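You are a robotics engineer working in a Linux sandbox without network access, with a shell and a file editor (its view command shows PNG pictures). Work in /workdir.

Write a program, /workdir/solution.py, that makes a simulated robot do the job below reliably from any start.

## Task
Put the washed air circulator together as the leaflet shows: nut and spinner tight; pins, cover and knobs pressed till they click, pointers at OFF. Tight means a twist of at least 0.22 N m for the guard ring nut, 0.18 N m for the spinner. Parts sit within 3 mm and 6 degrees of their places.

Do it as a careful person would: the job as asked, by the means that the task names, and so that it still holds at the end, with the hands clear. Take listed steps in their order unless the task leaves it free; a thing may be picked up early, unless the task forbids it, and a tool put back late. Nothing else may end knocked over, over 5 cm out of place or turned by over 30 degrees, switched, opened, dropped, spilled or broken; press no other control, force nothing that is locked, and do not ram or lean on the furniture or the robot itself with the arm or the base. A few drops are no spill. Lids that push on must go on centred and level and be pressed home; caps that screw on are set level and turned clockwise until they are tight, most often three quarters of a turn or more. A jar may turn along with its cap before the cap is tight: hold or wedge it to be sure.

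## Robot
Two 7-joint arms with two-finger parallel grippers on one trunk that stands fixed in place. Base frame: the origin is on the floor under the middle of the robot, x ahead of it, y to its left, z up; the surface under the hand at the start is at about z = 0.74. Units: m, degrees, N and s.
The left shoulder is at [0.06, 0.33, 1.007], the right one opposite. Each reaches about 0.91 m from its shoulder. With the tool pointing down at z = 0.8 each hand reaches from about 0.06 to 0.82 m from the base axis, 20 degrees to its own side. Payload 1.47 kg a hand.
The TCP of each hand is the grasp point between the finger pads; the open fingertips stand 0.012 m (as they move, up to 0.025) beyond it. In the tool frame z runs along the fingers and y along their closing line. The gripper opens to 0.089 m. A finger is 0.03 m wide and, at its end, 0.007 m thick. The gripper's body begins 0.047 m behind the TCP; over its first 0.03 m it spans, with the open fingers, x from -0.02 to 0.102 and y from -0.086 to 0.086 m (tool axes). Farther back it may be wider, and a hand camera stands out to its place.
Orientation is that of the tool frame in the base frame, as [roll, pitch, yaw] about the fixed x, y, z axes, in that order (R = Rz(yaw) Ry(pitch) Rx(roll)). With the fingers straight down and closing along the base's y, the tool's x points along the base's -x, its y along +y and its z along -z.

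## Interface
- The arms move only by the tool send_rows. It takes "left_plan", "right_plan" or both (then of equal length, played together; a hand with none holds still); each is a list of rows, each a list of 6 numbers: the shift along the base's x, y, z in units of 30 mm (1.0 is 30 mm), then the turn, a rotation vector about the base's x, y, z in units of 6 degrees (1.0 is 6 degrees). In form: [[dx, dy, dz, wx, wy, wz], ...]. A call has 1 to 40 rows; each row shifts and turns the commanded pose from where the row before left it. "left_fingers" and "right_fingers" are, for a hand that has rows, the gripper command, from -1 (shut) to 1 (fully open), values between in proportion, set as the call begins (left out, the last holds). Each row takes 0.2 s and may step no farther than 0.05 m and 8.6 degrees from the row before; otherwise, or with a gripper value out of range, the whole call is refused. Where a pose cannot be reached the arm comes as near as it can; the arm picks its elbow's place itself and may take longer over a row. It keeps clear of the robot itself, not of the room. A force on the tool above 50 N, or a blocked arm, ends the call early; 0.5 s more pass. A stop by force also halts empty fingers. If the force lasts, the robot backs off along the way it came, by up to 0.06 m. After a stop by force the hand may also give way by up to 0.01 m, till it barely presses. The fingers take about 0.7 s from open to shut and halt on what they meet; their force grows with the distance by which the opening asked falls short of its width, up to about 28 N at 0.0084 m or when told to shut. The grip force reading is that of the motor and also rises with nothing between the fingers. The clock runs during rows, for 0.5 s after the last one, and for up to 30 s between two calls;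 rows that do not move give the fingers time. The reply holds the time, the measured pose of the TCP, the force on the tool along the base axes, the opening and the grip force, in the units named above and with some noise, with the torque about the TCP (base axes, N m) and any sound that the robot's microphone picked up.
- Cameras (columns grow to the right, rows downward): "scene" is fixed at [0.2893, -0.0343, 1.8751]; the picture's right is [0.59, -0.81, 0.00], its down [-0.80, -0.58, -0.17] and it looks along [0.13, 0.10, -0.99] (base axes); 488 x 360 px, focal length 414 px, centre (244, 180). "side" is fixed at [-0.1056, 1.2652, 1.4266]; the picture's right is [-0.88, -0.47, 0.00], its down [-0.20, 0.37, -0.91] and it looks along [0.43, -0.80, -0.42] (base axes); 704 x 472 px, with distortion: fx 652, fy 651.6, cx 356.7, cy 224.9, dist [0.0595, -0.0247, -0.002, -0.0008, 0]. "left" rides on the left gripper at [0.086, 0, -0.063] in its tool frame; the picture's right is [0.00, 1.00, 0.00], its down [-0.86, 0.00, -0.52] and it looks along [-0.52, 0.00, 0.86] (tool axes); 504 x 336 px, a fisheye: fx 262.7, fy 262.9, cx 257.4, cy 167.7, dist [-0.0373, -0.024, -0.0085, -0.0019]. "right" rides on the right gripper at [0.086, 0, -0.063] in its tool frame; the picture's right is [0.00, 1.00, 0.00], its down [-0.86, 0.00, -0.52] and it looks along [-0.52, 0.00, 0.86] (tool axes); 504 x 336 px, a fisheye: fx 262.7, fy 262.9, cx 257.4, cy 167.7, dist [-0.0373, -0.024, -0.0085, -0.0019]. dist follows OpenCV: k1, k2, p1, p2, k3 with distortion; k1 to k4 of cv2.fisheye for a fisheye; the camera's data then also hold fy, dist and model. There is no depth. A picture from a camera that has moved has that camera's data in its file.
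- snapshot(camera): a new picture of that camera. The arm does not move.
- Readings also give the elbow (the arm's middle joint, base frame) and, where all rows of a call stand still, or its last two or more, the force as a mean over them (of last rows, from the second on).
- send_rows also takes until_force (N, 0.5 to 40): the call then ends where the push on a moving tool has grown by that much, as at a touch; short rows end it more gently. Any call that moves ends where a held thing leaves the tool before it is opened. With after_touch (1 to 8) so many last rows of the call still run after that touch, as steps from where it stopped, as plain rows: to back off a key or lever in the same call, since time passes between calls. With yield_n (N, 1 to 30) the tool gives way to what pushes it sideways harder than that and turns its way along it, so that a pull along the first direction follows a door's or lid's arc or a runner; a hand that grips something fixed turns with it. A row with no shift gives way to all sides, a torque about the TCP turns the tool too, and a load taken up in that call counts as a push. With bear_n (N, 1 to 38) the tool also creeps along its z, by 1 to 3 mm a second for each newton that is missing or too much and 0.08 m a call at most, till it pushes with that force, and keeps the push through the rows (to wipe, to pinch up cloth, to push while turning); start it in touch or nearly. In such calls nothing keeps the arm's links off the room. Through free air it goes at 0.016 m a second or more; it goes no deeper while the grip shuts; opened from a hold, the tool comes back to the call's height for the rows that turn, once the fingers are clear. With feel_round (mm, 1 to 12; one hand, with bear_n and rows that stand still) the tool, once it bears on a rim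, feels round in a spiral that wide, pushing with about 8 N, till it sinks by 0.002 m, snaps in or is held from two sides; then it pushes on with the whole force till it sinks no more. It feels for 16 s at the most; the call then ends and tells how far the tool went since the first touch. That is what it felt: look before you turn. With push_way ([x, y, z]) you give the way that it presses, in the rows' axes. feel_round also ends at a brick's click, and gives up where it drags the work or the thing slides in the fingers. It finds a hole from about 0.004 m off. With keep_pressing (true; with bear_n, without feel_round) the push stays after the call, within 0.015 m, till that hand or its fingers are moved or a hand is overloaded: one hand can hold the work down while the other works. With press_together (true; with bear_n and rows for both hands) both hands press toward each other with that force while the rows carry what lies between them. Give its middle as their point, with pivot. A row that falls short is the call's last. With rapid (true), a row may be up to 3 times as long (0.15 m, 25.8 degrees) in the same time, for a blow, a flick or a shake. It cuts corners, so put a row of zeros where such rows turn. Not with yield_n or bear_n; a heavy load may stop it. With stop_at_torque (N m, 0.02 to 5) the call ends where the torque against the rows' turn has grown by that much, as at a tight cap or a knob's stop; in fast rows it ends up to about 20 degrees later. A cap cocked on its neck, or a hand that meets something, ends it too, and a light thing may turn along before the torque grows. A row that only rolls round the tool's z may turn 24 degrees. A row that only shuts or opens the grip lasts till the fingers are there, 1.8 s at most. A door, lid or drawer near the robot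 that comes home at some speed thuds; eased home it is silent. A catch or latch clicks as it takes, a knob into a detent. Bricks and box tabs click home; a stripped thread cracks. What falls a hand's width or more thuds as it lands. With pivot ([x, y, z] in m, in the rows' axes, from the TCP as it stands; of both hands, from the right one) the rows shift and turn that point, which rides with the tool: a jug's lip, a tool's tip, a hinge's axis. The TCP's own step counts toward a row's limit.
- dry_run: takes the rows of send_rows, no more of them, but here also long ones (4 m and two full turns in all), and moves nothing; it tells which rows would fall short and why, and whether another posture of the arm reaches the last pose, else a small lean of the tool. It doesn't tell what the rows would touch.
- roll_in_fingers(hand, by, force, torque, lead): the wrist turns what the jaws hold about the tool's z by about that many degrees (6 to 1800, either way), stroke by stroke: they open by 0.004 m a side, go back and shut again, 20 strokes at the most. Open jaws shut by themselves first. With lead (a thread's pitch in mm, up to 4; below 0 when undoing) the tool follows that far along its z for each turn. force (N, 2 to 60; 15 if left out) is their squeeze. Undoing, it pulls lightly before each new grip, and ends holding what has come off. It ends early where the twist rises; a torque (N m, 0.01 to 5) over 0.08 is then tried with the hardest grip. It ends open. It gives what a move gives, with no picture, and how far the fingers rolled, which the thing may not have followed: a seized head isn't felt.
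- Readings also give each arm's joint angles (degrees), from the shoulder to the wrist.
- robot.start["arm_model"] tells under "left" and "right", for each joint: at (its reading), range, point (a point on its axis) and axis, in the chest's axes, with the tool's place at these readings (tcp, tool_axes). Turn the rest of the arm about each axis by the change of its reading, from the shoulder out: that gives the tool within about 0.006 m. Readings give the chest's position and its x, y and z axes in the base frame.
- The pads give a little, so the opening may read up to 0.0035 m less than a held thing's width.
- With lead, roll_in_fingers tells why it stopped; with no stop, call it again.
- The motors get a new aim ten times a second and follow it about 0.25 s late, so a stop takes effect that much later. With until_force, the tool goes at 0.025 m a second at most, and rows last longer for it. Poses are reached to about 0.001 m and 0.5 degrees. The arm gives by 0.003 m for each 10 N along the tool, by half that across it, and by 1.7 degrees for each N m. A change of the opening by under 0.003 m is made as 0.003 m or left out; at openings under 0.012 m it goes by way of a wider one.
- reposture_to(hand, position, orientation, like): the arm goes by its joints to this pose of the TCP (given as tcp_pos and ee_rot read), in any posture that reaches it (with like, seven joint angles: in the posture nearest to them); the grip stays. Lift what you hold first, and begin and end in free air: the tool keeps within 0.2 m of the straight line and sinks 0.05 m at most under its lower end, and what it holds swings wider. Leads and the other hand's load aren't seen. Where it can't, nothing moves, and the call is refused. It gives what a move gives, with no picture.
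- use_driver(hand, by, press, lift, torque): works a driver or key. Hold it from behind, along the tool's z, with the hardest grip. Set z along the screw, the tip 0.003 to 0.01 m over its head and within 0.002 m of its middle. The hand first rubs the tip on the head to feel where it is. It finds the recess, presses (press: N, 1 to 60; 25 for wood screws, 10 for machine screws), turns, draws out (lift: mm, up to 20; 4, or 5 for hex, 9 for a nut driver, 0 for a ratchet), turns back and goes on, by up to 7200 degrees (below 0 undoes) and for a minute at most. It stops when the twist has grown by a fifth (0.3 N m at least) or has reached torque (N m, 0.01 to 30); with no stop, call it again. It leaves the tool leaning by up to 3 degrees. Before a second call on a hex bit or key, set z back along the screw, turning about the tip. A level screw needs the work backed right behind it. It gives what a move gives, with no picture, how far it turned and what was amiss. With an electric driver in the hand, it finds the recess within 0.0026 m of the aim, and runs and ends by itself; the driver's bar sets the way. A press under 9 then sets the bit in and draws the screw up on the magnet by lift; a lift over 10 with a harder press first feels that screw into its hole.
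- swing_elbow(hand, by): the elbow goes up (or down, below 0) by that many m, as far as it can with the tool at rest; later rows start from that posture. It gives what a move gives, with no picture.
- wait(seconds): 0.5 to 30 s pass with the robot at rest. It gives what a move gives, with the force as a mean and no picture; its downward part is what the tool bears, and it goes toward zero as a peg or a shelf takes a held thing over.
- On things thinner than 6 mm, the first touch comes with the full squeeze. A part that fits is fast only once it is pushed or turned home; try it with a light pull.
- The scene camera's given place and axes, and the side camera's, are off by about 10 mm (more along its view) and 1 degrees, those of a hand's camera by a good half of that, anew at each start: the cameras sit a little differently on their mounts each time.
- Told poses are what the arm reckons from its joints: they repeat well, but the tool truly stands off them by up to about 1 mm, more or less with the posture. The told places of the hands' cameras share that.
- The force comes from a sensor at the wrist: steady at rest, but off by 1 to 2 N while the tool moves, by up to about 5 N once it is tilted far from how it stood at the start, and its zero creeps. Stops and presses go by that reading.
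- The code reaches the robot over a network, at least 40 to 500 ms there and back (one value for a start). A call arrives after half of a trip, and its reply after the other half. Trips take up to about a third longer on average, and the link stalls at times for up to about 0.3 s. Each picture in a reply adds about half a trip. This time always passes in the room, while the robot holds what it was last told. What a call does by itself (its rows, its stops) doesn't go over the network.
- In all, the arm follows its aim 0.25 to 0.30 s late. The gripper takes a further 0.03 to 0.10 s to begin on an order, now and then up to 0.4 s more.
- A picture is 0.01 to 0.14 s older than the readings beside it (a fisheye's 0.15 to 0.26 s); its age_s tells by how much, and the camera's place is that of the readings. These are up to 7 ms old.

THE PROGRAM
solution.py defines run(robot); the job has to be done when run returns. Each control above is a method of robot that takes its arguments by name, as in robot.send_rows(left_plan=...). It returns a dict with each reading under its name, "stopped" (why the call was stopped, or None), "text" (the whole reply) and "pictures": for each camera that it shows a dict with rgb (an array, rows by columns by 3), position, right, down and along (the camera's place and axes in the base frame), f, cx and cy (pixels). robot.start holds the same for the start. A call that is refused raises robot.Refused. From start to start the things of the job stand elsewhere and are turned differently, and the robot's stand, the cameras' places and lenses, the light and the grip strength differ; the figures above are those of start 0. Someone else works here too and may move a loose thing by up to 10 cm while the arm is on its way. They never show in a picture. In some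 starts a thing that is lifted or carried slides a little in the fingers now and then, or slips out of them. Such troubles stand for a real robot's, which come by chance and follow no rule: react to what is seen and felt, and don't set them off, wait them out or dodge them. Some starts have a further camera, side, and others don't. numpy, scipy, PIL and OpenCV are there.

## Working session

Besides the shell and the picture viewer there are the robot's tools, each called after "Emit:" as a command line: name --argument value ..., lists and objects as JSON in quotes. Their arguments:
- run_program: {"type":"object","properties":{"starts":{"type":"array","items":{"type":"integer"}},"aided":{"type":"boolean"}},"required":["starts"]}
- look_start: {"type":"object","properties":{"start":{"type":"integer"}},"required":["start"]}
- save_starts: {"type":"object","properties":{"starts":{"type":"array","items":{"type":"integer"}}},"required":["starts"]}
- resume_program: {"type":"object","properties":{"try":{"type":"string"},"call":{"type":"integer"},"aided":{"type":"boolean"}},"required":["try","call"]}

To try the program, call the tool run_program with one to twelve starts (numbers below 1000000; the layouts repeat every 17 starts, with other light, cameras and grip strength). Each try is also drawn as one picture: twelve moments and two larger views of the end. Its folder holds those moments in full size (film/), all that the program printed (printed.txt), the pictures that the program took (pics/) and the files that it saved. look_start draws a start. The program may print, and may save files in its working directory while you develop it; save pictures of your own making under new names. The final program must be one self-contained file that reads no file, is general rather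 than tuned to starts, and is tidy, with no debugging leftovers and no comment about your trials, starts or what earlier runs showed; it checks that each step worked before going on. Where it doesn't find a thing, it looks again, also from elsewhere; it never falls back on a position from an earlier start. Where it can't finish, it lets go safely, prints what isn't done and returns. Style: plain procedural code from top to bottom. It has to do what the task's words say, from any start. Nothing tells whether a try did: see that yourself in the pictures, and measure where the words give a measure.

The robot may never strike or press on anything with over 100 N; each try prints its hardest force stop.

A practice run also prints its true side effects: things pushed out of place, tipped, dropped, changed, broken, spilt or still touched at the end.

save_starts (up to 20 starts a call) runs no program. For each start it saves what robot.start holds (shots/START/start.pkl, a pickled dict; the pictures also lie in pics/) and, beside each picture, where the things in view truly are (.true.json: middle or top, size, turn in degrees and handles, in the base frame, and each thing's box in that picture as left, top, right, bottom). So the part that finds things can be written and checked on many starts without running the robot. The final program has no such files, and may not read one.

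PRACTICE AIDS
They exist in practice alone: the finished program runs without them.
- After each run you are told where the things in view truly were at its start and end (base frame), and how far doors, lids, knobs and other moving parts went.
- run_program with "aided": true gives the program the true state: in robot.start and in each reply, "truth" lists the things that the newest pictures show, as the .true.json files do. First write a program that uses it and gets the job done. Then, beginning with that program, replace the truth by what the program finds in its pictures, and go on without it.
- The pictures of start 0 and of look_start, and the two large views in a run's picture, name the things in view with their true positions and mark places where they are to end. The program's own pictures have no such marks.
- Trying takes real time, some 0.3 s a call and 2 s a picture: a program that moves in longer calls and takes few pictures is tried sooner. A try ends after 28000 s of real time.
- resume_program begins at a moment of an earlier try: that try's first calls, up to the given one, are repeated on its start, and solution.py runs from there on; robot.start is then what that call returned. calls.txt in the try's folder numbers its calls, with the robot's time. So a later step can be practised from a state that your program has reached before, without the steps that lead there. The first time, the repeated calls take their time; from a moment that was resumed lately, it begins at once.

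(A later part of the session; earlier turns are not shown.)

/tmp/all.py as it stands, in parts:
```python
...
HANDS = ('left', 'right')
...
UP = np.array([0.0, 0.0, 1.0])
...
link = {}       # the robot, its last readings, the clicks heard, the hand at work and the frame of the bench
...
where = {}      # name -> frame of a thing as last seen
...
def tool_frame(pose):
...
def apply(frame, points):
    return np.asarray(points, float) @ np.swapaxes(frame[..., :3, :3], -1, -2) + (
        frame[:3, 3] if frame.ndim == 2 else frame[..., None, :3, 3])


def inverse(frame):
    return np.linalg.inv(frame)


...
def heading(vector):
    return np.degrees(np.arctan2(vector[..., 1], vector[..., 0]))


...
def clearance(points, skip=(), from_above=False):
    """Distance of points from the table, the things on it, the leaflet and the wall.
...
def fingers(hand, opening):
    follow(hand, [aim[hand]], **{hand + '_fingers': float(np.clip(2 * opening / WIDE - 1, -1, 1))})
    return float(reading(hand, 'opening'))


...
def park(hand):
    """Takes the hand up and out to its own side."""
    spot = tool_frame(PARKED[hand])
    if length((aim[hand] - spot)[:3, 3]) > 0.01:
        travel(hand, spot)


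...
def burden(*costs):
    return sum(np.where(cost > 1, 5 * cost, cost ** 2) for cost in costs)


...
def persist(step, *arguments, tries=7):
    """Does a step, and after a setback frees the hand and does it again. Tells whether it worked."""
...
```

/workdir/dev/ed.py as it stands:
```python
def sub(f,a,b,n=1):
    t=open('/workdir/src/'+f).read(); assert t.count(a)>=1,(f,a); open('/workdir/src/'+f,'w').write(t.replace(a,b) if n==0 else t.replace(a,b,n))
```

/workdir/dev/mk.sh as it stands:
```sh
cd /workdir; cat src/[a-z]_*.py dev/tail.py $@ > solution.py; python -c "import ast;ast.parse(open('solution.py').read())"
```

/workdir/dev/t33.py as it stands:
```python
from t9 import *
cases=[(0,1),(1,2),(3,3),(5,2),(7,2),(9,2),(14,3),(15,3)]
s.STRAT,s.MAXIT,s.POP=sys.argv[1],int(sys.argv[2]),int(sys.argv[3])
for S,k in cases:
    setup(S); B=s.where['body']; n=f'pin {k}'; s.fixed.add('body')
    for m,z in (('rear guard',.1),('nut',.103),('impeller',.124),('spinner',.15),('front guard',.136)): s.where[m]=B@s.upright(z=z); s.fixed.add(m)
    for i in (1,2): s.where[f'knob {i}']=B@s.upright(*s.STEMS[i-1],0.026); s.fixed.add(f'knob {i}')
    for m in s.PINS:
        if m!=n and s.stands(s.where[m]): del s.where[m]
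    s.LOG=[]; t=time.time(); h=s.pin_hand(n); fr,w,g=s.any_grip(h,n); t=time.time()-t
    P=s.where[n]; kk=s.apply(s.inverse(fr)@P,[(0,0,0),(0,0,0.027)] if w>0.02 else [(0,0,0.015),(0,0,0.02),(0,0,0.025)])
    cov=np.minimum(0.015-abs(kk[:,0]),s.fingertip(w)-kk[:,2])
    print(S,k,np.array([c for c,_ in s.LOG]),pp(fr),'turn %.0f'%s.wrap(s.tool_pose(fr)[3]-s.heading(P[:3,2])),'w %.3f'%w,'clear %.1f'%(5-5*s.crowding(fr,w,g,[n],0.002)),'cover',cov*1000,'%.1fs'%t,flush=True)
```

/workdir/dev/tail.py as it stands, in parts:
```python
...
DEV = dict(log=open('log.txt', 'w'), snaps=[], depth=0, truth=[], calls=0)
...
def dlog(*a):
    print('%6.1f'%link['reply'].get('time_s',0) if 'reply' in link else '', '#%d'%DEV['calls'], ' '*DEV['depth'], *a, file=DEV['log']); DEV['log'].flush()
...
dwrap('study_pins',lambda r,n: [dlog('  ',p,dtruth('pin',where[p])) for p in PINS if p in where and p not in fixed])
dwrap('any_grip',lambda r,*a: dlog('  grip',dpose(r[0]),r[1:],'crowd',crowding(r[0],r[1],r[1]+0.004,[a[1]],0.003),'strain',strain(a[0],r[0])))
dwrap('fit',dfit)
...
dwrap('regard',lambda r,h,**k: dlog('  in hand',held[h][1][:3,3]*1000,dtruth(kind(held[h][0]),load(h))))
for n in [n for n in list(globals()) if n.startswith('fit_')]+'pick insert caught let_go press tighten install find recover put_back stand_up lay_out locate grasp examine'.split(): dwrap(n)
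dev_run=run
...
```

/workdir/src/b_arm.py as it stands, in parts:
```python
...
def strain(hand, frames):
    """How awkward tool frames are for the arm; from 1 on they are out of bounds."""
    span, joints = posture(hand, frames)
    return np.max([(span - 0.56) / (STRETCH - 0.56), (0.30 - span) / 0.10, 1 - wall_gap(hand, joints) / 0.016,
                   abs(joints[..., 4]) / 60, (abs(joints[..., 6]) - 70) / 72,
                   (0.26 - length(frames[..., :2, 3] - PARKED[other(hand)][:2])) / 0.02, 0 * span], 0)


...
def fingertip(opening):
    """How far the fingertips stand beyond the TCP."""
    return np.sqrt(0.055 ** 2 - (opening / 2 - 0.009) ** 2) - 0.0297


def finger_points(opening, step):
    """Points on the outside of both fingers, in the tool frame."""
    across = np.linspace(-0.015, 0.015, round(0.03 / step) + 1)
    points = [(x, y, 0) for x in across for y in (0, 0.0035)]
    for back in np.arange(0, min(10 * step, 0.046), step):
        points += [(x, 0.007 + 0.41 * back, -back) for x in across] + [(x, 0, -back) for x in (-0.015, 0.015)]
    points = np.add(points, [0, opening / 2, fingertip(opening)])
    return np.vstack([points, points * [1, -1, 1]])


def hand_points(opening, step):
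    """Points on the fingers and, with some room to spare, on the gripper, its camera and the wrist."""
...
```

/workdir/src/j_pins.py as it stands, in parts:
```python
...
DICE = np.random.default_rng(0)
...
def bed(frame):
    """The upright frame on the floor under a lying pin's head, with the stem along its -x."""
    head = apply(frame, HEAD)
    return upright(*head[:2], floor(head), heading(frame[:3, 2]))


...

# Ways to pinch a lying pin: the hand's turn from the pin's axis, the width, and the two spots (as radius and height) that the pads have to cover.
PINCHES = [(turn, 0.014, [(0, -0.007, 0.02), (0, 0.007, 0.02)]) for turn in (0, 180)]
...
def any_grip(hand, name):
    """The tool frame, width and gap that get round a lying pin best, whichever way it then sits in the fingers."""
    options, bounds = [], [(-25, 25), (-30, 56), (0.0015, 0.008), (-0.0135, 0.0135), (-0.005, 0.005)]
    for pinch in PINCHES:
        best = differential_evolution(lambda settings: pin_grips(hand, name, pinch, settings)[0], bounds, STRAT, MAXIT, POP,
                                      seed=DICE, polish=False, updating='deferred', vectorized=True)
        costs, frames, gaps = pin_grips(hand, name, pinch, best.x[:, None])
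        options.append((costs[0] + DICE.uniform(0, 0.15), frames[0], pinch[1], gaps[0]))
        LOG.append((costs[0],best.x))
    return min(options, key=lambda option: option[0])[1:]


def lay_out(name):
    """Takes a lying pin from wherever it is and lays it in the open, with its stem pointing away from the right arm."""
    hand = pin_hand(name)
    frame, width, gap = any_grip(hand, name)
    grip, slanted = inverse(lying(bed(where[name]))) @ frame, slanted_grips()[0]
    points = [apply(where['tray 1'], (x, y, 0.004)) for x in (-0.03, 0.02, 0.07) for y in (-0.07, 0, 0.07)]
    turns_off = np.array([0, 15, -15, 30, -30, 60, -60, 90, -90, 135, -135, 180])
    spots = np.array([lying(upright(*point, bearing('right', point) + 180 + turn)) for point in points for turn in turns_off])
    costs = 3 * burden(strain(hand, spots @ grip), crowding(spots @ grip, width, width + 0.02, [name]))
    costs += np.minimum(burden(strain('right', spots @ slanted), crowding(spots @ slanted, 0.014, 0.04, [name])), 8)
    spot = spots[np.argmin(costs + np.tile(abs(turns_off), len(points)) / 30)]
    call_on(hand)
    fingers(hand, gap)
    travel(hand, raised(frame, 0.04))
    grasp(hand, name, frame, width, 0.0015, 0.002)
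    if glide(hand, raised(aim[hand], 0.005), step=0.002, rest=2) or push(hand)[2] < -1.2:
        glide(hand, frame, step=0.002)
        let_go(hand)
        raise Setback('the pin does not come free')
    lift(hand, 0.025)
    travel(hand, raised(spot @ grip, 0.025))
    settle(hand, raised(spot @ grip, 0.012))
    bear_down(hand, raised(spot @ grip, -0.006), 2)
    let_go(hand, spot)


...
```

```bash
cd /workdir/dev; sed -i 's/bounds, STRAT, MAXIT, POP,/bounds, (), STRAT, MAXIT, POP,/' ../src/j_pins.py; (python t33.py best1bin 25 12 > /tmp/o1 2>&1 & python t33.py rand1bin 60 12 >/tmp/o2 2>&1; wait); tail -9 /tmp/o1 /tmp/o2
```

```text
tail: option used in invalid context -- 9
```

```bash
cat /tmp/o1 /tmp/o2 | cut -c1-200
```

```text
0 1 [2.94 4.43 2.22 1.45] (0.302 -0.158 0.775 s-6 l-29) turn -65 w 0.027 clear 0.2 cover [1.92 1.88] 7.5s
1 2 [0.8  2.31 5.34 5.02] (0.455 -0.289 0.777 s-30 l-23) turn -0 w 0.014 clear 0.8 cover [ 0.25  2.12 -1.76] 6.8s
3 3 [2.73 2.93 3.47 2.32] (0.543 -0.286 0.771 s27 l-1) turn -65 w 0.027 clear -1.9 cover [4.9  4.58] 6.0s
5 2 [2.54 2.61 3.04 2.19] (0.515 -0.245 0.770 s42 l-0) turn -88 w 0.027 clear -1.3 cover [4.99 3.98] 6.1s
7 2 [4.48 4.11 2.52 1.16] (0.446 -0.267 0.775 s18 l-27) turn -88 w 0.027 clear -0.3 cover [3.14 3.2 ] 7.0s
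9 2 [5.18 3.97 2.27 2.07] (0.549 -0.244 0.771 s-40 l-2) turn -82 w 0.027 clear -2.3 cover [5.03 4.71] 5.7s
14 3 [1.87 2.14 1.93 1.74] (0.583 -0.294 0.775 s22 l30) turn -90 w 0.027 clear -1.3 cover [3.1  2.72] 6.2s
15 3 [3.64 4.07 3.11 1.03] (0.500 -0.310 0.777 s-10 l-26) turn -86 w 0.027 clear 0.6 cover [1.94 1.85] 6.6s
0 1 [2.85 4.43 2.22 1.42] (0.299 -0.158 0.776 s-6 l-30) turn -65 w 0.027 clear 0.2 cover [1.62 1.81] 17.3s
1 2 [0.78 2.33 5.42 5.12] (0.455 -0.289 0.777 s-29 l-23) turn 1 w 0.014 clear 0.9 cover [ 0.52  2.4  -1.92] 16.0s
3 3 [2.78 2.97 3.48 2.3 ] (0.542 -0.286 0.772 s27 l0) turn -65 w 0.027 clear -1.9 cover [4.83 4.3 ] 13.4s
5 2 [2.84 2.45 3.   2.17] (0.515 -0.245 0.770 s42 l0) turn -88 w 0.027 clear -1.3 cover [4.96 3.95] 14.0s
7 2 [4.54 4.29 1.86 1.16] (0.445 -0.267 0.775 s18 l-27) turn -88 w 0.027 clear -0.3 cover [3.1 3.2] 15.2s
9 2 [5.24 6.15 2.28 1.97] (0.552 -0.247 0.774 s-39 l-17) turn -81 w 0.027 clear -2.0 cover [2.52 3.23] 9.9s
14 3 [2.01 2.25 1.93 1.69] (0.594 -0.289 0.772 s22 l-4) turn -90 w 0.027 clear -1.4 cover [4.04 3.59] 12.8s
15 3 [3.69 4.17 3.13 0.94] (0.502 -0.310 0.775 s0 l-27) turn -76 w 0.027 clear 1.1 cover [1.92 2.12] 11.2s
```

```bash
cd /workdir/dev; cat > p.py <<'E'
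from ed import sub
sub('b_arm.py','def finger_points(opening, step):','def finger_points(opening, step, taper=0.41):')
sub('b_arm.py','0.007 + 0.41 * back','0.007 + taper * back')
t=open('/workdir/src/j_pins.py').read()
a,b=t.index('# Ways to pinch'),t.index('def lay_out')
t=t[:a]+'''# Ways to pinch a lying pin: across its head, end to end, and by the head's two faces above the stem. Each has the hand's
# turn from the pin's axis, the width, the two spots to be pressed, and how far the fingertips may go past them.
PINCHES = [(turn + flip, width, np.array(spots), depths) for turn, width, spots, depths in (
    (0, 0.014, [(0, -0.007, 0.02), (0, 0.007, 0.02)], (0.0015, 0.008)),
    (90, 0.027, [(0, 0, 0), (0, 0, 0.027)], (0.0015, 0.008)),
    (90, 0.014, [(-0.006, 0, 0.013), (-0.006, 0, 0.027)], (0.002, 0.003))) for flip in (0, 180)]


def pin_grips(settings, hand, name, turn, width, spots):
    """Costs, tool frames and gaps of grips on a lying pin; in a narrow place only a corner of the pads gets round it.

    The settings are the hand's skew and lean, how far the spots lie in from the pads' tips and off their middle,
    and how far along the head it is taken. The fingers' slanted backs may wedge the tray aside a little.
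    """
    pin, (skew, lean, deep, offset, along) = where[name], settings
    spots = apply(pin, spots + np.outer(along * (turn % 180 == 0), UP)[:, None])
    frames = tool_frame(np.c_[spots.mean(1), heading(pin[:3, 2]) + turn + skew, lean])
    corners = [(0, side * radius, z) for side in (-1, 1) for radius, z in ((0.003, 0.027 - width), (0.007, 0.013), (0.007, 0.027))]
    across = apply(inverse(frames) @ pin, corners)[..., 1]
    frames[:, :3, 3] = apply(frames, np.c_[-offset, (across.max(1) + across.min(1)) / 2, deep - fingertip(width)][:, None])[:, 0]
    gaps, on_pad, shut = np.ptp(across, axis=1) + 0.004, apply(inverse(frames), spots), finger_points(width, 0.003, 0.27)
    points = apply(frames, shut + np.sign(shut * [0, 1, 0]) * (gaps - width)[:, None, None] / 2)
    margins = [np.minimum(0.015 - abs(on_pad[..., 0]), fingertip(width) - on_pad[..., 2]).min(1),
               clearance(np.hstack([points, apply(frames, shut)]), fixed | {name}).min(1),
               3 * (points[..., 2].min(1) - bed(pin)[2, 3]),
               clearance(apply(frames, hand_points(width, 0.03)[len(finger_points(width, 0.03)):]), [name], True).min(1)]
    costs = (np.maximum(1 - np.array(margins) / 0.0045, 0) ** 2).sum(0)
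    return costs + 0.3 * burden(strain(hand, frames)) + abs(skew) / 100 + abs(lean) / 300, frames, gaps


def any_grip(hand, name):
    """The tool frame, width and gap that get round a lying pin best, whichever way it then sits in the fingers."""
    options = []
    for *pinch, depths in PINCHES[:6 if where[name][2, 2] > -0.05 else 4]:
        bounds = [(-25, 25), (-30, 56), depths, (-0.0135, 0.0135), (-0.005, 0.005)]
        best = differential_evolution(lambda settings: pin_grips(settings, hand, name, *pinch)[0], bounds, maxiter=25, popsize=12,
                                      seed=DICE, polish=False, updating='deferred', vectorized=True)
        costs, frames, gaps = pin_grips(best.x[:, None], hand, name, *pinch)
        options.append((costs[0] + DICE.uniform(0, 0.2), frames[0], pinch[1], gaps[0]))
        LOG.append((costs[0],best.x))
    return min(options, key=lambda option: option[0])[1:]


'''+t[b:]
open('/workdir/src/j_pins.py','w').write(t)
E
python p.py; sed -i 's/^s.STRAT.*//' t33.py; python t33.py 2>&1 | cut -c1-200
```

```text
0 1 [2.12 2.9  1.98 1.59] (0.292 -0.156 0.776 s-39 l-29) turn -98 w 0.027 clear -0.2 cover [1.73 1.99] 7.6s
1 2 [0.82 1.96 3.54 3.52 2.66 3.29] (0.454 -0.289 0.777 s-29 l-22) turn 1 w 0.014 clear 1.0 cover [ 0.14  1.97 -2.03] 9.5s
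3 3 [1.97 2.03 2.37 1.67 0.71 0.19] (0.542 -0.279 0.781 s2 l-16) turn -90 w 0.014 clear 3.5 cover [-2.69 -2.77 -2.86] 8.2s
5 2 [2.59 2.56 1.99 1.62 2.04 2.01] (0.516 -0.245 0.770 s41 l0) turn -89 w 0.027 clear -1.3 cover [5.37 4.75] 9.0s
7 2 [2.79 2.66 1.46 0.88 2.08 0.2 ] (0.438 -0.263 0.782 s16 l-19) turn -90 w 0.014 clear 3.7 cover [-2.59 -2.67 -2.76] 7.7s
9 2 [3.41 3.28 2.04 1.8  1.08 0.72] (0.558 -0.244 0.781 s-46 l-28) turn -88 w 0.014 clear 0.9 cover [-2.34 -2.34 -2.34] 6.3s
14 3 [1.98 2.13 1.41 1.07 0.93 0.7 ] (0.589 -0.284 0.780 s22 l6) turn -90 w 0.014 clear 0.3 cover [-2.88 -2.97 -3.06] 5.5s
15 3 [2.47 2.67 3.11 0.89 1.38 0.25] (0.494 -0.302 0.781 s-14 l-8) turn -90 w 0.014 clear 2.8 cover [-2.88 -2.96 -3.05] 5.6s
```

```bash
cd /workdir/dev; sed -i '/LOG.append/d' ../src/j_pins.py; sed -i "s/'crowd',crowding(r\[0\],r\[1\],r\[1\]+0.004/'crowd',crowding(r[0],r[1],r[2]/; s/'pick insert caught/'pick insert bring work_in caught/" tail.py; grep -n "> fit_cover" ../runs/023_start1/log.txt | head -2; awk '/> fit_cover/{on=1} on{print; if(++n>26) exit}' ../runs/023_start1/log.txt | cut -c1-170; sed -n '1258,1280p' ../runs/023_start1/calls.txt | cut -c1-100
```

```text
1575:2150.6 #1260  > fit_cover cover
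1621:2177.5 #1277  > fit_cover cover
2150.6 #1260  > fit_cover cover
2150.6 #1260   > find cover
2150.6 #1260    > survey right 0
2152.8 #1261     . repo l 0  (0.3792 0.5007 1.0004 s25 l5) F [-0.3, 0.1, -0.7] Tz -0.02 o 0.0 q3 -1 q7 -3 ey 0.293  
2154.0 #1262     . send l 2  (0.3811 0.4997 1.0002 s25 l5) F [-0.2, -0.1, -0.9] Tz -0.02 o 0.0 q3 -0 q7 -3 ey 0.293  
2155.9 #1263     . repo r 0  (0.5322 -0.0887 0.9546 s27 l25) F [-1.2, 0.9, -1.4] Tz -0.08 o 0.0217 q3 12 q7 -1 ey -0.309  
2157.1 #1264     . send r 2  (0.5321 -0.0887 0.9544 s27 l25) F [-1.1, 0.8, -1.4] Tz -0.07 o 0.0217 q3 12 q7 -1 ey -0.309  
2158.9 #1265     . send r 1 {'right_fingers': 1.0} (0.5319 -0.0884 0.9545 s27 l25) F [-1.08, 0.77, -1.41] Tz -0.07 o 0.0887 q3 12 q7 -0 ey -0.309  
2160.4 #1267     . repo r 0  (0.5296 -0.2738 0.9547 s7 l25) F [-1.0, 0.5, -1.4] Tz -0.04 o 0.0887 q3 2 q7 -1 ey -0.330  
2161.6 #1268     . send r 2  (0.5304 -0.2702 0.9546 s7 l25) F [-1.0, 1.1, -1.3] Tz -0.07 o 0.0887 q3 2 q7 -0 ey -0.329  
2161.6 #1269     fit tray moved [0.2 0.2 0. ] share 0.92 err [-0.8  0.5  0. ] true [0.588, -0.196, 0.75] yaw -90.0/-90 tilt 0/0
2161.6 #1269      seen cover(-83,-151)
2161.6 #1269   > install cover 0.006 0.004
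2161.6 #1269    choose cover cost 0.37 left (0.5343 -0.0589 0.7765 s-90 l0) (0.6195 0.0899 0.9565 s-90 l0)
2161.6 #1269    > locate left
2166.0 #1270     . send r 9  (0.5005 -0.3083 1.0002 s3 l5) F [-0.97, 0.2, -0.78] Tz 0.0 o 0.0887 q3 0 q7 0 ey -0.330  
2168.8 #1271     . repo l 0  (0.5590 0.0715 0.9962 s22 l37) F [0.1, -0.7, -0.4] Tz 0.05 o 0.0 q3 10 q7 86 ey 0.288  
2170.1 #1272     . send l 2  (0.5602 0.0730 0.9869 s22 l37) F [-0.3, -0.1, -1.1] Tz 0.0 o 0.0 q3 10 q7 87 ey 0.287  
2171.6 #1273     . send l 1 {'left_fingers': 1.0} (0.5599 0.0728 0.9871 s22 l37) F [-0.23, -0.29, -0.95] Tz 0.03 o 0.0887 q3 10 q7 87 ey 0.287  
2176.3 #1275     . repo l 0  (0.5895 0.1415 0.9874 s-69 l37) F [-0.4, -0.1, -1.1] Tz 0.02 o 0.0887 q3 1 q7 -87 ey 0.316  
2177.5 #1276     . send l 2  (0.5901 0.1410 0.9859 s-69 l37) F [-0.1, -0.2, -1.3] Tz 0.0 o 0.0887 q3 1 q7 -87 ey 0.316  
2177.5 #1277     fit front guard moved [ 0.1 -0.8  0.4] share 0.50 err [-0.5 -0.8  0.4] true [0.611, 0.09, 0.903] yaw -90.0/-90 tilt 0/0
2177.5 #1277     fit front guard moved [ 0.1 -0.8  0.4] share 0.50 err [-0.5 -0.8  0.4] true [0.611, 0.09, 0.903] yaw -90.0/-90 tilt 0/0
2177.5 #1277     fit front guard moved [ 0.1 -0.8  0.5] share 0.50 err [-0.5 -0.8  0.5] true [0.611, 0.09, 0.903] yaw -90.0/-90 tilt 0/0
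2177.5 #1277     fit front guard moved [-0.1 -0.8  1.4] share 0.41 err [-0.6  0.3  1.4] true [0.611, 0.09, 0.903] yaw -90.0/-98 tilt 0/0
2177.5 #1277     fit front guard moved [-0.2 -0.8  1.6] share 0.38 err [-0.7 -2.   1.6] true [0.611, 0.09, 0.903] yaw -90.0/-83 tilt 0/0
2177.5 #1277     fit front guard moved [ 0.2 -0.9  0.3] share 0.36 err [0.1 2.1 0.3] true [0.611, 0.09, 0.903] yaw -90.0/-110 tilt 0/0
1258 2147.6 s send_rows
1259 2148.8 s send_rows
1260 2150.6 s send_rows
1261 2152.8 s reposture_to
1262 2154.0 s send_rows
1263 2155.9 s reposture_to
1264 2157.1 s send_rows
1265 2158.9 s send_rows
1266 2159.1 s snapshot
1267 2160.4 s reposture_to
1268 2161.6 s send_rows
1269 2161.9 s snapshot
1270 2166.0 s send_rows
1271 2168.8 s reposture_to
1272 2170.1 s send_rows
1273 2171.6 s send_rows
1274 2171.8 s snapshot
1275 2176.3 s reposture_to
1276 2177.5 s send_rows
1277 2177.7 s snapshot
1278 2182.6 s reposture_to
1279 2183.8 s send_rows
1280 2185.5 s reposture_to
```

```bash
cd /workdir/dev; cat > e2.py <<'E'
def go():
    link['hand']='left'
    persist(fit_cover,'cover',tries=3)
    for h in HANDS: park(h)
    for t in DEV['truth']: dlog(t['name'],t['centre'],t['yaw'],t['tilt'])
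E
python res.py 23:1 1269 e2.py
```

```text
(no output)
```

Emit:
resume_program --try "023_start1" --call 1260 --aided true

```text
start 1: the program ran to its end; ended at 2257 s after 71 calls; force stops 0; side effects: none; picture: runs/024_start1/film.png
truly, at the start (base frame, m): fan body middle [0.595, 0.09, 0.82], turned -90.0 degrees; rear guard middle [0.612, 0.436, 0.764], turned -90.0 degrees; fan impeller middle [0.505, 0.29, 0.757], turned -90.0 degrees; front guard middle [0.633, -0.253, 0.771], turned -90.0 degrees; guard ring nut middle [0.695, -0.08, 0.751], turned -90.0 degrees; spinner middle [0.607, -0.1, 0.753], turned 174.0 degrees; centre cover middle [0.538, -0.058, 0.753], turned -173.0 degrees; locking pin middle [0.47, -0.215, 0.76], turned -90.0 degrees; locking pin middle [0.451, -0.287, 0.751], turned -30.0 degrees; locking pin middle [0.501, -0.327, 0.751], turned -71.0 degrees; control knob middle [0.438, 0.007, 0.748], turned -78.0 degrees; control knob middle [0.477, -0.145, 0.752], turned -90.0 degrees; guard tray middle [0.59, -0.195, 0.75], turned -90.0 degrees; blade tray middle [0.575, 0.374, 0.746], turned -90.0 degrees
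truly, at the end (base frame, m): fan body middle [0.595, 0.09, 0.82], turned -90.0 degrees; rear guard middle [0.624, 0.089, 0.86], turned -90.0 degrees; fan impeller middle [0.622, 0.087, 0.877], turned -150.0 degrees; front guard middle [0.611, 0.09, 0.903], turned -90.0 degrees; guard ring nut middle [0.62, 0.09, 0.85], turned -108.0 degrees; spinner middle [0.62, 0.09, 0.899], turned 153.0 degrees; centre cover middle [0.62, 0.09, 0.932], turned -171.0 degrees; locking pin middle [0.522, 0.09, 0.886], turned -120.0 degrees; locking pin middle [0.67, 0.174, 0.885], turned -19.0 degrees; locking pin middle [0.669, 0.004, 0.886], turned -36.0 degrees; control knob middle [0.515, 0.135, 0.775], turned -91.0 degrees; control knob middle [0.515, 0.045, 0.775], turned -89.0 degrees; guard tray middle [0.588, -0.196, 0.75], turned -90.0 degrees; blade tray middle [0.575, 0.374, 0.746], turned -90.0 degrees
truly, parts that move: socket bar switch turns from -6 (shut) to 6 (open) degrees: -6 at the start, -6 to -6 on the way, -6 at the end
```

```bash
cd /workdir; cut -c1-190 runs/024_start1/log.txt | tail -75
```

```text
2188.9 #22      . repo l 0  (0.5347 -0.0582 0.9921 s-90 l-0) F [0.1, -0.4, -1.2] Tz -0.01 o 0.0549 q3 0 q7 -50 ey 0.213  
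2191.3 #23      . send l 8  (0.5340 -0.0583 0.8205 s-90 l0) F [-0.3, -0.4, -1.0] Tz -0.01 o 0.0549 q3 2 q7 -50 ey 0.195  
2191.3 #24      fit cover moved [ 0.7 -0.7  0. ] share 0.70 err [ 0.1 -0.3  0. ] true [0.535, -0.059, 0.753] yaw -173.0/-90 tilt 0/0
2191.3 #24      > grasp left cover 0.042
2193.7 #25       . send l 5 {'until_force': 6} (0.5353 -0.0601 0.7993 s-90 l0) F [-0.38, -0.15, -1.14] Tz -0.02 o 0.0549 q3 2 q7 -50 ey 0.191  
2194.9 #26       . send l 2  (0.5355 -0.0586 0.7952 s-90 l0) F [-0.2, -0.3, -1.0] Tz -0.01 o 0.0549 q3 2 q7 -50 ey 0.191  
2196.1 #27       . send l 2  (0.5347 -0.0598 0.7913 s-90 l-0) F [-0.2, -0.3, -1.2] Tz -0.02 o 0.0549 q3 2 q7 -50 ey 0.189  
2197.2 #28       . send l 2  (0.5355 -0.0589 0.7875 s-90 l0) F [-0.3, -0.1, -1.1] Tz -0.01 o 0.0549 q3 2 q7 -50 ey 0.189  
2198.4 #29       . send l 2  (0.5351 -0.0596 0.7831 s-90 l0) F [-0.2, -0.3, -0.7] Tz -0.02 o 0.0549 q3 2 q7 -50 ey 0.188  
2199.6 #30       . send l 2  (0.5351 -0.0597 0.7788 s-90 l0) F [-0.4, -0.2, -1.0] Tz -0.01 o 0.0549 q3 2 q7 -50 ey 0.187  
2200.8 #31       . send l 2  (0.5345 -0.0591 0.7770 s-90 l0) F [-0.4, -0.4, -1.1] Tz -0.01 o 0.0549 q3 2 q7 -50 ey 0.187  
2201.9 #32       . send l 2  (0.5354 -0.0599 0.7760 s-90 l0) F [-0.2, 0.0, -1.0] Tz -0.01 o 0.0549 q3 2 q7 -50 ey 0.186  
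2203.9 #33       . send l 1 {'left_fingers': -1.0} (0.5357 -0.0593 0.7763 s-90 l0) F [-0.27, -0.06, -0.9] Tz -0.01 o 0.0415 q3 0 q7 -51 ey 0.184  
2203.9 #33      > regard left
2203.9 #34       fit cover moved [ 0.5 -0.7  0. ] share 0.43 err [-0.3 -1.   0. ] true [0.536, -0.059, 0.753] yaw -173.0/-90 tilt 0/0
2203.9 #34        in hand [ 0.7 -0.  32.3] err [-0.3 -1.   0. ] true [0.536, -0.059, 0.753] yaw -173.0/-90 tilt 0/0
2206.2 #35      . send l 6  (0.5354 -0.0588 0.8061 s-90 l0) F [-0.2, -0.2, -1.2] Tz -0.01 o 0.0415 q3 0 q7 -51 ey 0.190  
2206.2 #35     > insert left 0.006 0.004
2209.1 #36      . send l 8  (0.5350 -0.0594 0.9962 s-90 l-0) F [-0.1, -0.3, -1.0] Tz -0.01 o 0.0415 q3 2 q7 -50 ey 0.213  
2210.5 #37      . repo l 0  (0.6202 0.0910 0.9962 s-89 l-0) F [-0.2, -0.2, -0.9] Tz -0.01 o 0.0415 q3 -2 q7 -66 ey 0.257  
2211.7 #38      . send l 2  (0.6190 0.0896 0.9736 s-88 l-0) F [-0.1, -0.3, -1.2] Tz -0.01 o 0.0415 q3 -1 q7 -65 ey 0.256  
2211.7 #38      > regard left
2211.7 #39       fit cover moved [0.1 0.  0.1] share 0.70 err [ 0.1 -1.  -0.6] true [0.619, 0.09, 0.951] yaw -170.0/-88 tilt 0/0
2211.7 #39       fit cover moved [ 0.1 -0.   4.1] share 0.70 err [ 0.1 -1.1 -0.6] true [0.619, 0.09, 0.951] yaw -170.0/-88 tilt 0/0
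2211.7 #39       fit cover moved [ 0.2 -0.   8.1] share 0.77 err [ 0.2 -1.1 -0.6] true [0.619, 0.09, 0.951] yaw -170.0/-88 tilt 0/0
2211.7 #39        in hand [ 0.7 -0.  32.3] err [-0.  -1.  -0.7] true [0.619, 0.09, 0.951] yaw -170.0/-88 tilt 0/0
2213.6 #40      . send l 3 {'until_force': 6} (0.6197 0.0892 0.9652 s-88 l0) F [-0.16, -0.16, -1.23] Tz -0.02 o 0.0415 q3 -1 q7 -66 ey 0.256  
2214.8 #41      . send l 2  (0.6199 0.0893 0.9663 s-88 l0) F [-0.1, 0.0, -1.2] Tz -0.02 o 0.0415 q3 -1 q7 -66 ey 0.256  
2216.0 #42      . send l 2  (0.6199 0.0893 0.9662 s-88 l0) F [-0.06, -0.13, -1.3] Tz -0.01 o 0.0415 q3 -1 q7 -66 ey 0.256  
2217.2 #43      . send l 2  (0.6197 0.0908 0.9639 s-88 l0) F [0.0, -0.3, -1.3] Tz -0.01 o 0.0415 q3 -1 q7 -66 ey 0.257  
2218.4 #44      . send l 2  (0.6200 0.0897 0.9615 s-88 l0) F [0.0, -0.2, -1.5] Tz -0.01 o 0.0415 q3 -1 q7 -66 ey 0.256  
2219.6 #45      . send l 2  (0.6193 0.0897 0.9586 s-88 l0) F [0.0, -0.6, -1.2] Tz -0.02 o 0.0415 q3 -1 q7 -66 ey 0.256  
2220.8 #46      . send l 2  (0.6199 0.0902 0.9567 s-89 l0) F [-0.4, -1.3, -0.8] Tz -0.02 o 0.0415 q3 -1 q7 -66 ey 0.257  
2222.0 #47      . send l 2  (0.6201 0.0902 0.9564 s-88 l0) F [-1.4, -0.7, 2.2] Tz -0.01 o 0.0415 q3 -1 q7 -66 ey 0.256  
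2223.2 #48      . send l 2  (0.6201 0.0901 0.9563 s-88 l0) F [-2.0, -0.5, 3.5] Tz -0.01 o 0.0415 q3 -1 q7 -66 ey 0.256  
2223.2 #48    > let_go left
2224.3 #49     . send l 2  (0.6201 0.0902 0.9564 s-88 l0) F [-0.4, -0.9, -0.3] Tz -0.01 o 0.0415 q3 -1 q7 -66 ey 0.256  
2225.5 #50     . send l 1 {'left_fingers': 0.11486486486486491} (0.6201 0.0902 0.9563 s-88 l0) F [-0.31, -0.51, -0.72] Tz -0.01 o 0.0496 q3 -1 q7 -66 ey 0.256  
2227.4 #51     . send l 6  (0.6203 0.0898 0.9864 s-88 l0) F [0.0, -0.3, -1.1] Tz -0.02 o 0.0496 q3 -1 q7 -66 ey 0.257  
2227.4 #51   > press cover
2228.8 #52    . send l 1  (0.6201 0.0898 0.9966 s-88 l0) F [-0.1, -0.2, -1.0] Tz -0.02 o 0.0496 q3 -1 q7 -66 ey 0.258  
2231.1 #53    . repo l 0  (0.5774 0.1078 0.9997 s-23 l36) F [-0.2, -0.2, -0.8] Tz 0.02 o 0.0496 q3 -2 q7 -0 ey 0.316  
2232.2 #54    . send l 2  (0.5775 0.1078 1.0000 s-23 l36) F [-0.1, -0.4, -0.9] Tz 0.02 o 0.0496 q3 -2 q7 1 ey 0.316  
2233.6 #55    . send l 1 {'left_fingers': 1.0} (0.5775 0.1077 1.0000 s-23 l36) F [-0.12, -0.4, -0.81] Tz 0.03 o 0.0883 q3 -2 q7 1 ey 0.316  
2233.6 #56    fit cover moved [0.3 0.6 0. ] share 0.74 err [-1.  0. -1.] true [0.621, 0.09, 0.934] yaw -171.0/-88 tilt 0/0
2235.7 #57    . send l 1 {'left_fingers': -1.0} (0.5775 0.1078 1.0000 s-23 l36) F [-0.12, -0.43, -0.83] Tz 0.03 o 0.0 q3 -2 q7 1 ey 0.316  
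2237.8 #58    . repo l 0  (0.6106 0.0957 0.9962 s-30 l0) F [0.1, -0.3, -1.2] Tz -0.02 o 0.0 q3 -1 q7 -7 ey 0.262  
2239.2 #59    . send l 2  (0.6103 0.0954 0.9863 s-30 l-0) F [0.0, -0.2, -1.0] Tz -0.01 o 0.0 q3 -1 q7 -8 ey 0.261  
2240.8 #60    . send l 4 {'until_force': 6} (0.6104 0.0958 0.9755 s-30 l-0) F [0.05, -0.14, -0.95] Tz -0.01 o 0.0 q3 -2 q7 -7 ey 0.260  
2242.0 #61    . send l 2  (0.6105 0.0958 0.9726 s-30 l-0) F [0.0, -0.1, -1.1] Tz -0.02 o 0.0 q3 -2 q7 -7 ey 0.260  
2243.2 #62    . send l 2  (0.6107 0.0957 0.9696 s-30 l-0) F [-0.2, -0.3, -1.0] Tz -0.02 o 0.0 q3 -1 q7 -7 ey 0.260  
2244.4 #63    . send l 2  (0.6100 0.0951 0.9668 s-30 l-0) F [-0.3, -0.2, 0.6] Tz -0.01 o 0.0 q3 -1 q7 -7 ey 0.260  
2245.5 #64    . send l 2  (0.6100 0.0951 0.9667 s-30 l0) F [-1.2, 0.1, 3.8] Tz 0.0 o 0.0 q3 -1 q7 -7 ey 0.260  
2246.7 #65    . send l 2  (0.6100 0.0951 0.9665 s-30 l0) F [-1.3, -0.2, 7.2] Tz -0.01 o 0.0 q3 -1 q7 -7 ey 0.261  
2247.9 #66    . send l 2  (0.6099 0.0951 0.9664 s-30 l1) F [-3.2, 0.6, 11.0] Tz -0.01 o 0.0 q3 -1 q7 -7 ey 0.261  
2249.0 #67    . send l 2  (0.6097 0.0949 0.9656 s-30 l1) F [-1.3, 0.3, 12.8] Tz 0.0 o 0.0 q3 -1 q7 -7 ey 0.261  {'heard': 'snap'}
2250.8 #68    . send l 5  (0.6100 0.0955 0.9909 s-30 l0) F [-0.1, -0.4, -1.1] Tz -0.02 o 0.0 q3 -1 q7 -7 ey 0.261  
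2251.9 #69  . send l 1  (0.6098 0.0957 0.9998 s-30 l0) F [-0.2, -0.3, -1.3] Tz -0.02 o 0.0 q3 -1 q7 -7 ey 0.262  
2254.8 #70  . repo l 0  (0.3804 0.4993 1.0003 s25 l5) F [-0.1, -0.4, -1.0] Tz -0.01 o 0.0 q3 -0 q7 -3 ey 0.292  
2256.8 #71  . send l 2  (0.3796 0.5007 1.0001 s25 l5) F [-0.1, -0.3, -0.9] Tz -0.01 o 0.0 q3 -0 q7 -3 ey 0.292  
2256.8 #71  fan body [0.595, 0.09, 0.82] -90.0 0
2256.8 #71  rear guard [0.624, 0.089, 0.86] -90.0 0
2256.8 #71  fan impeller [0.622, 0.087, 0.877] -150.0 0
2256.8 #71  front guard [0.611, 0.09, 0.903] -90.0 0
2256.8 #71  guard ring nut [0.62, 0.09, 0.85] -108.0 0
2256.8 #71  spinner [0.62, 0.09, 0.899] 153.0 0
2256.8 #71  centre cover [0.621, 0.09, 0.934] -171.0 0
2256.8 #71  locking pin [0.522, 0.09, 0.886] -120.0 0
2256.8 #71  locking pin [0.67, 0.174, 0.885] -19.0 0
2256.8 #71  locking pin [0.669, 0.004, 0.886] -36.0 0
2256.8 #71  control knob [0.515, 0.135, 0.775] -91.0 0
2256.8 #71  control knob [0.515, 0.045, 0.775] -89.0 0
2256.8 #71  guard tray [0.588, -0.196, 0.75] -90.0 0
2256.8 #71  blade tray [0.575, 0.374, 0.746] -90.0 0
2256.8 #71  fan leaflet [0.871, -0.055, 0.873] -87.0 0
```

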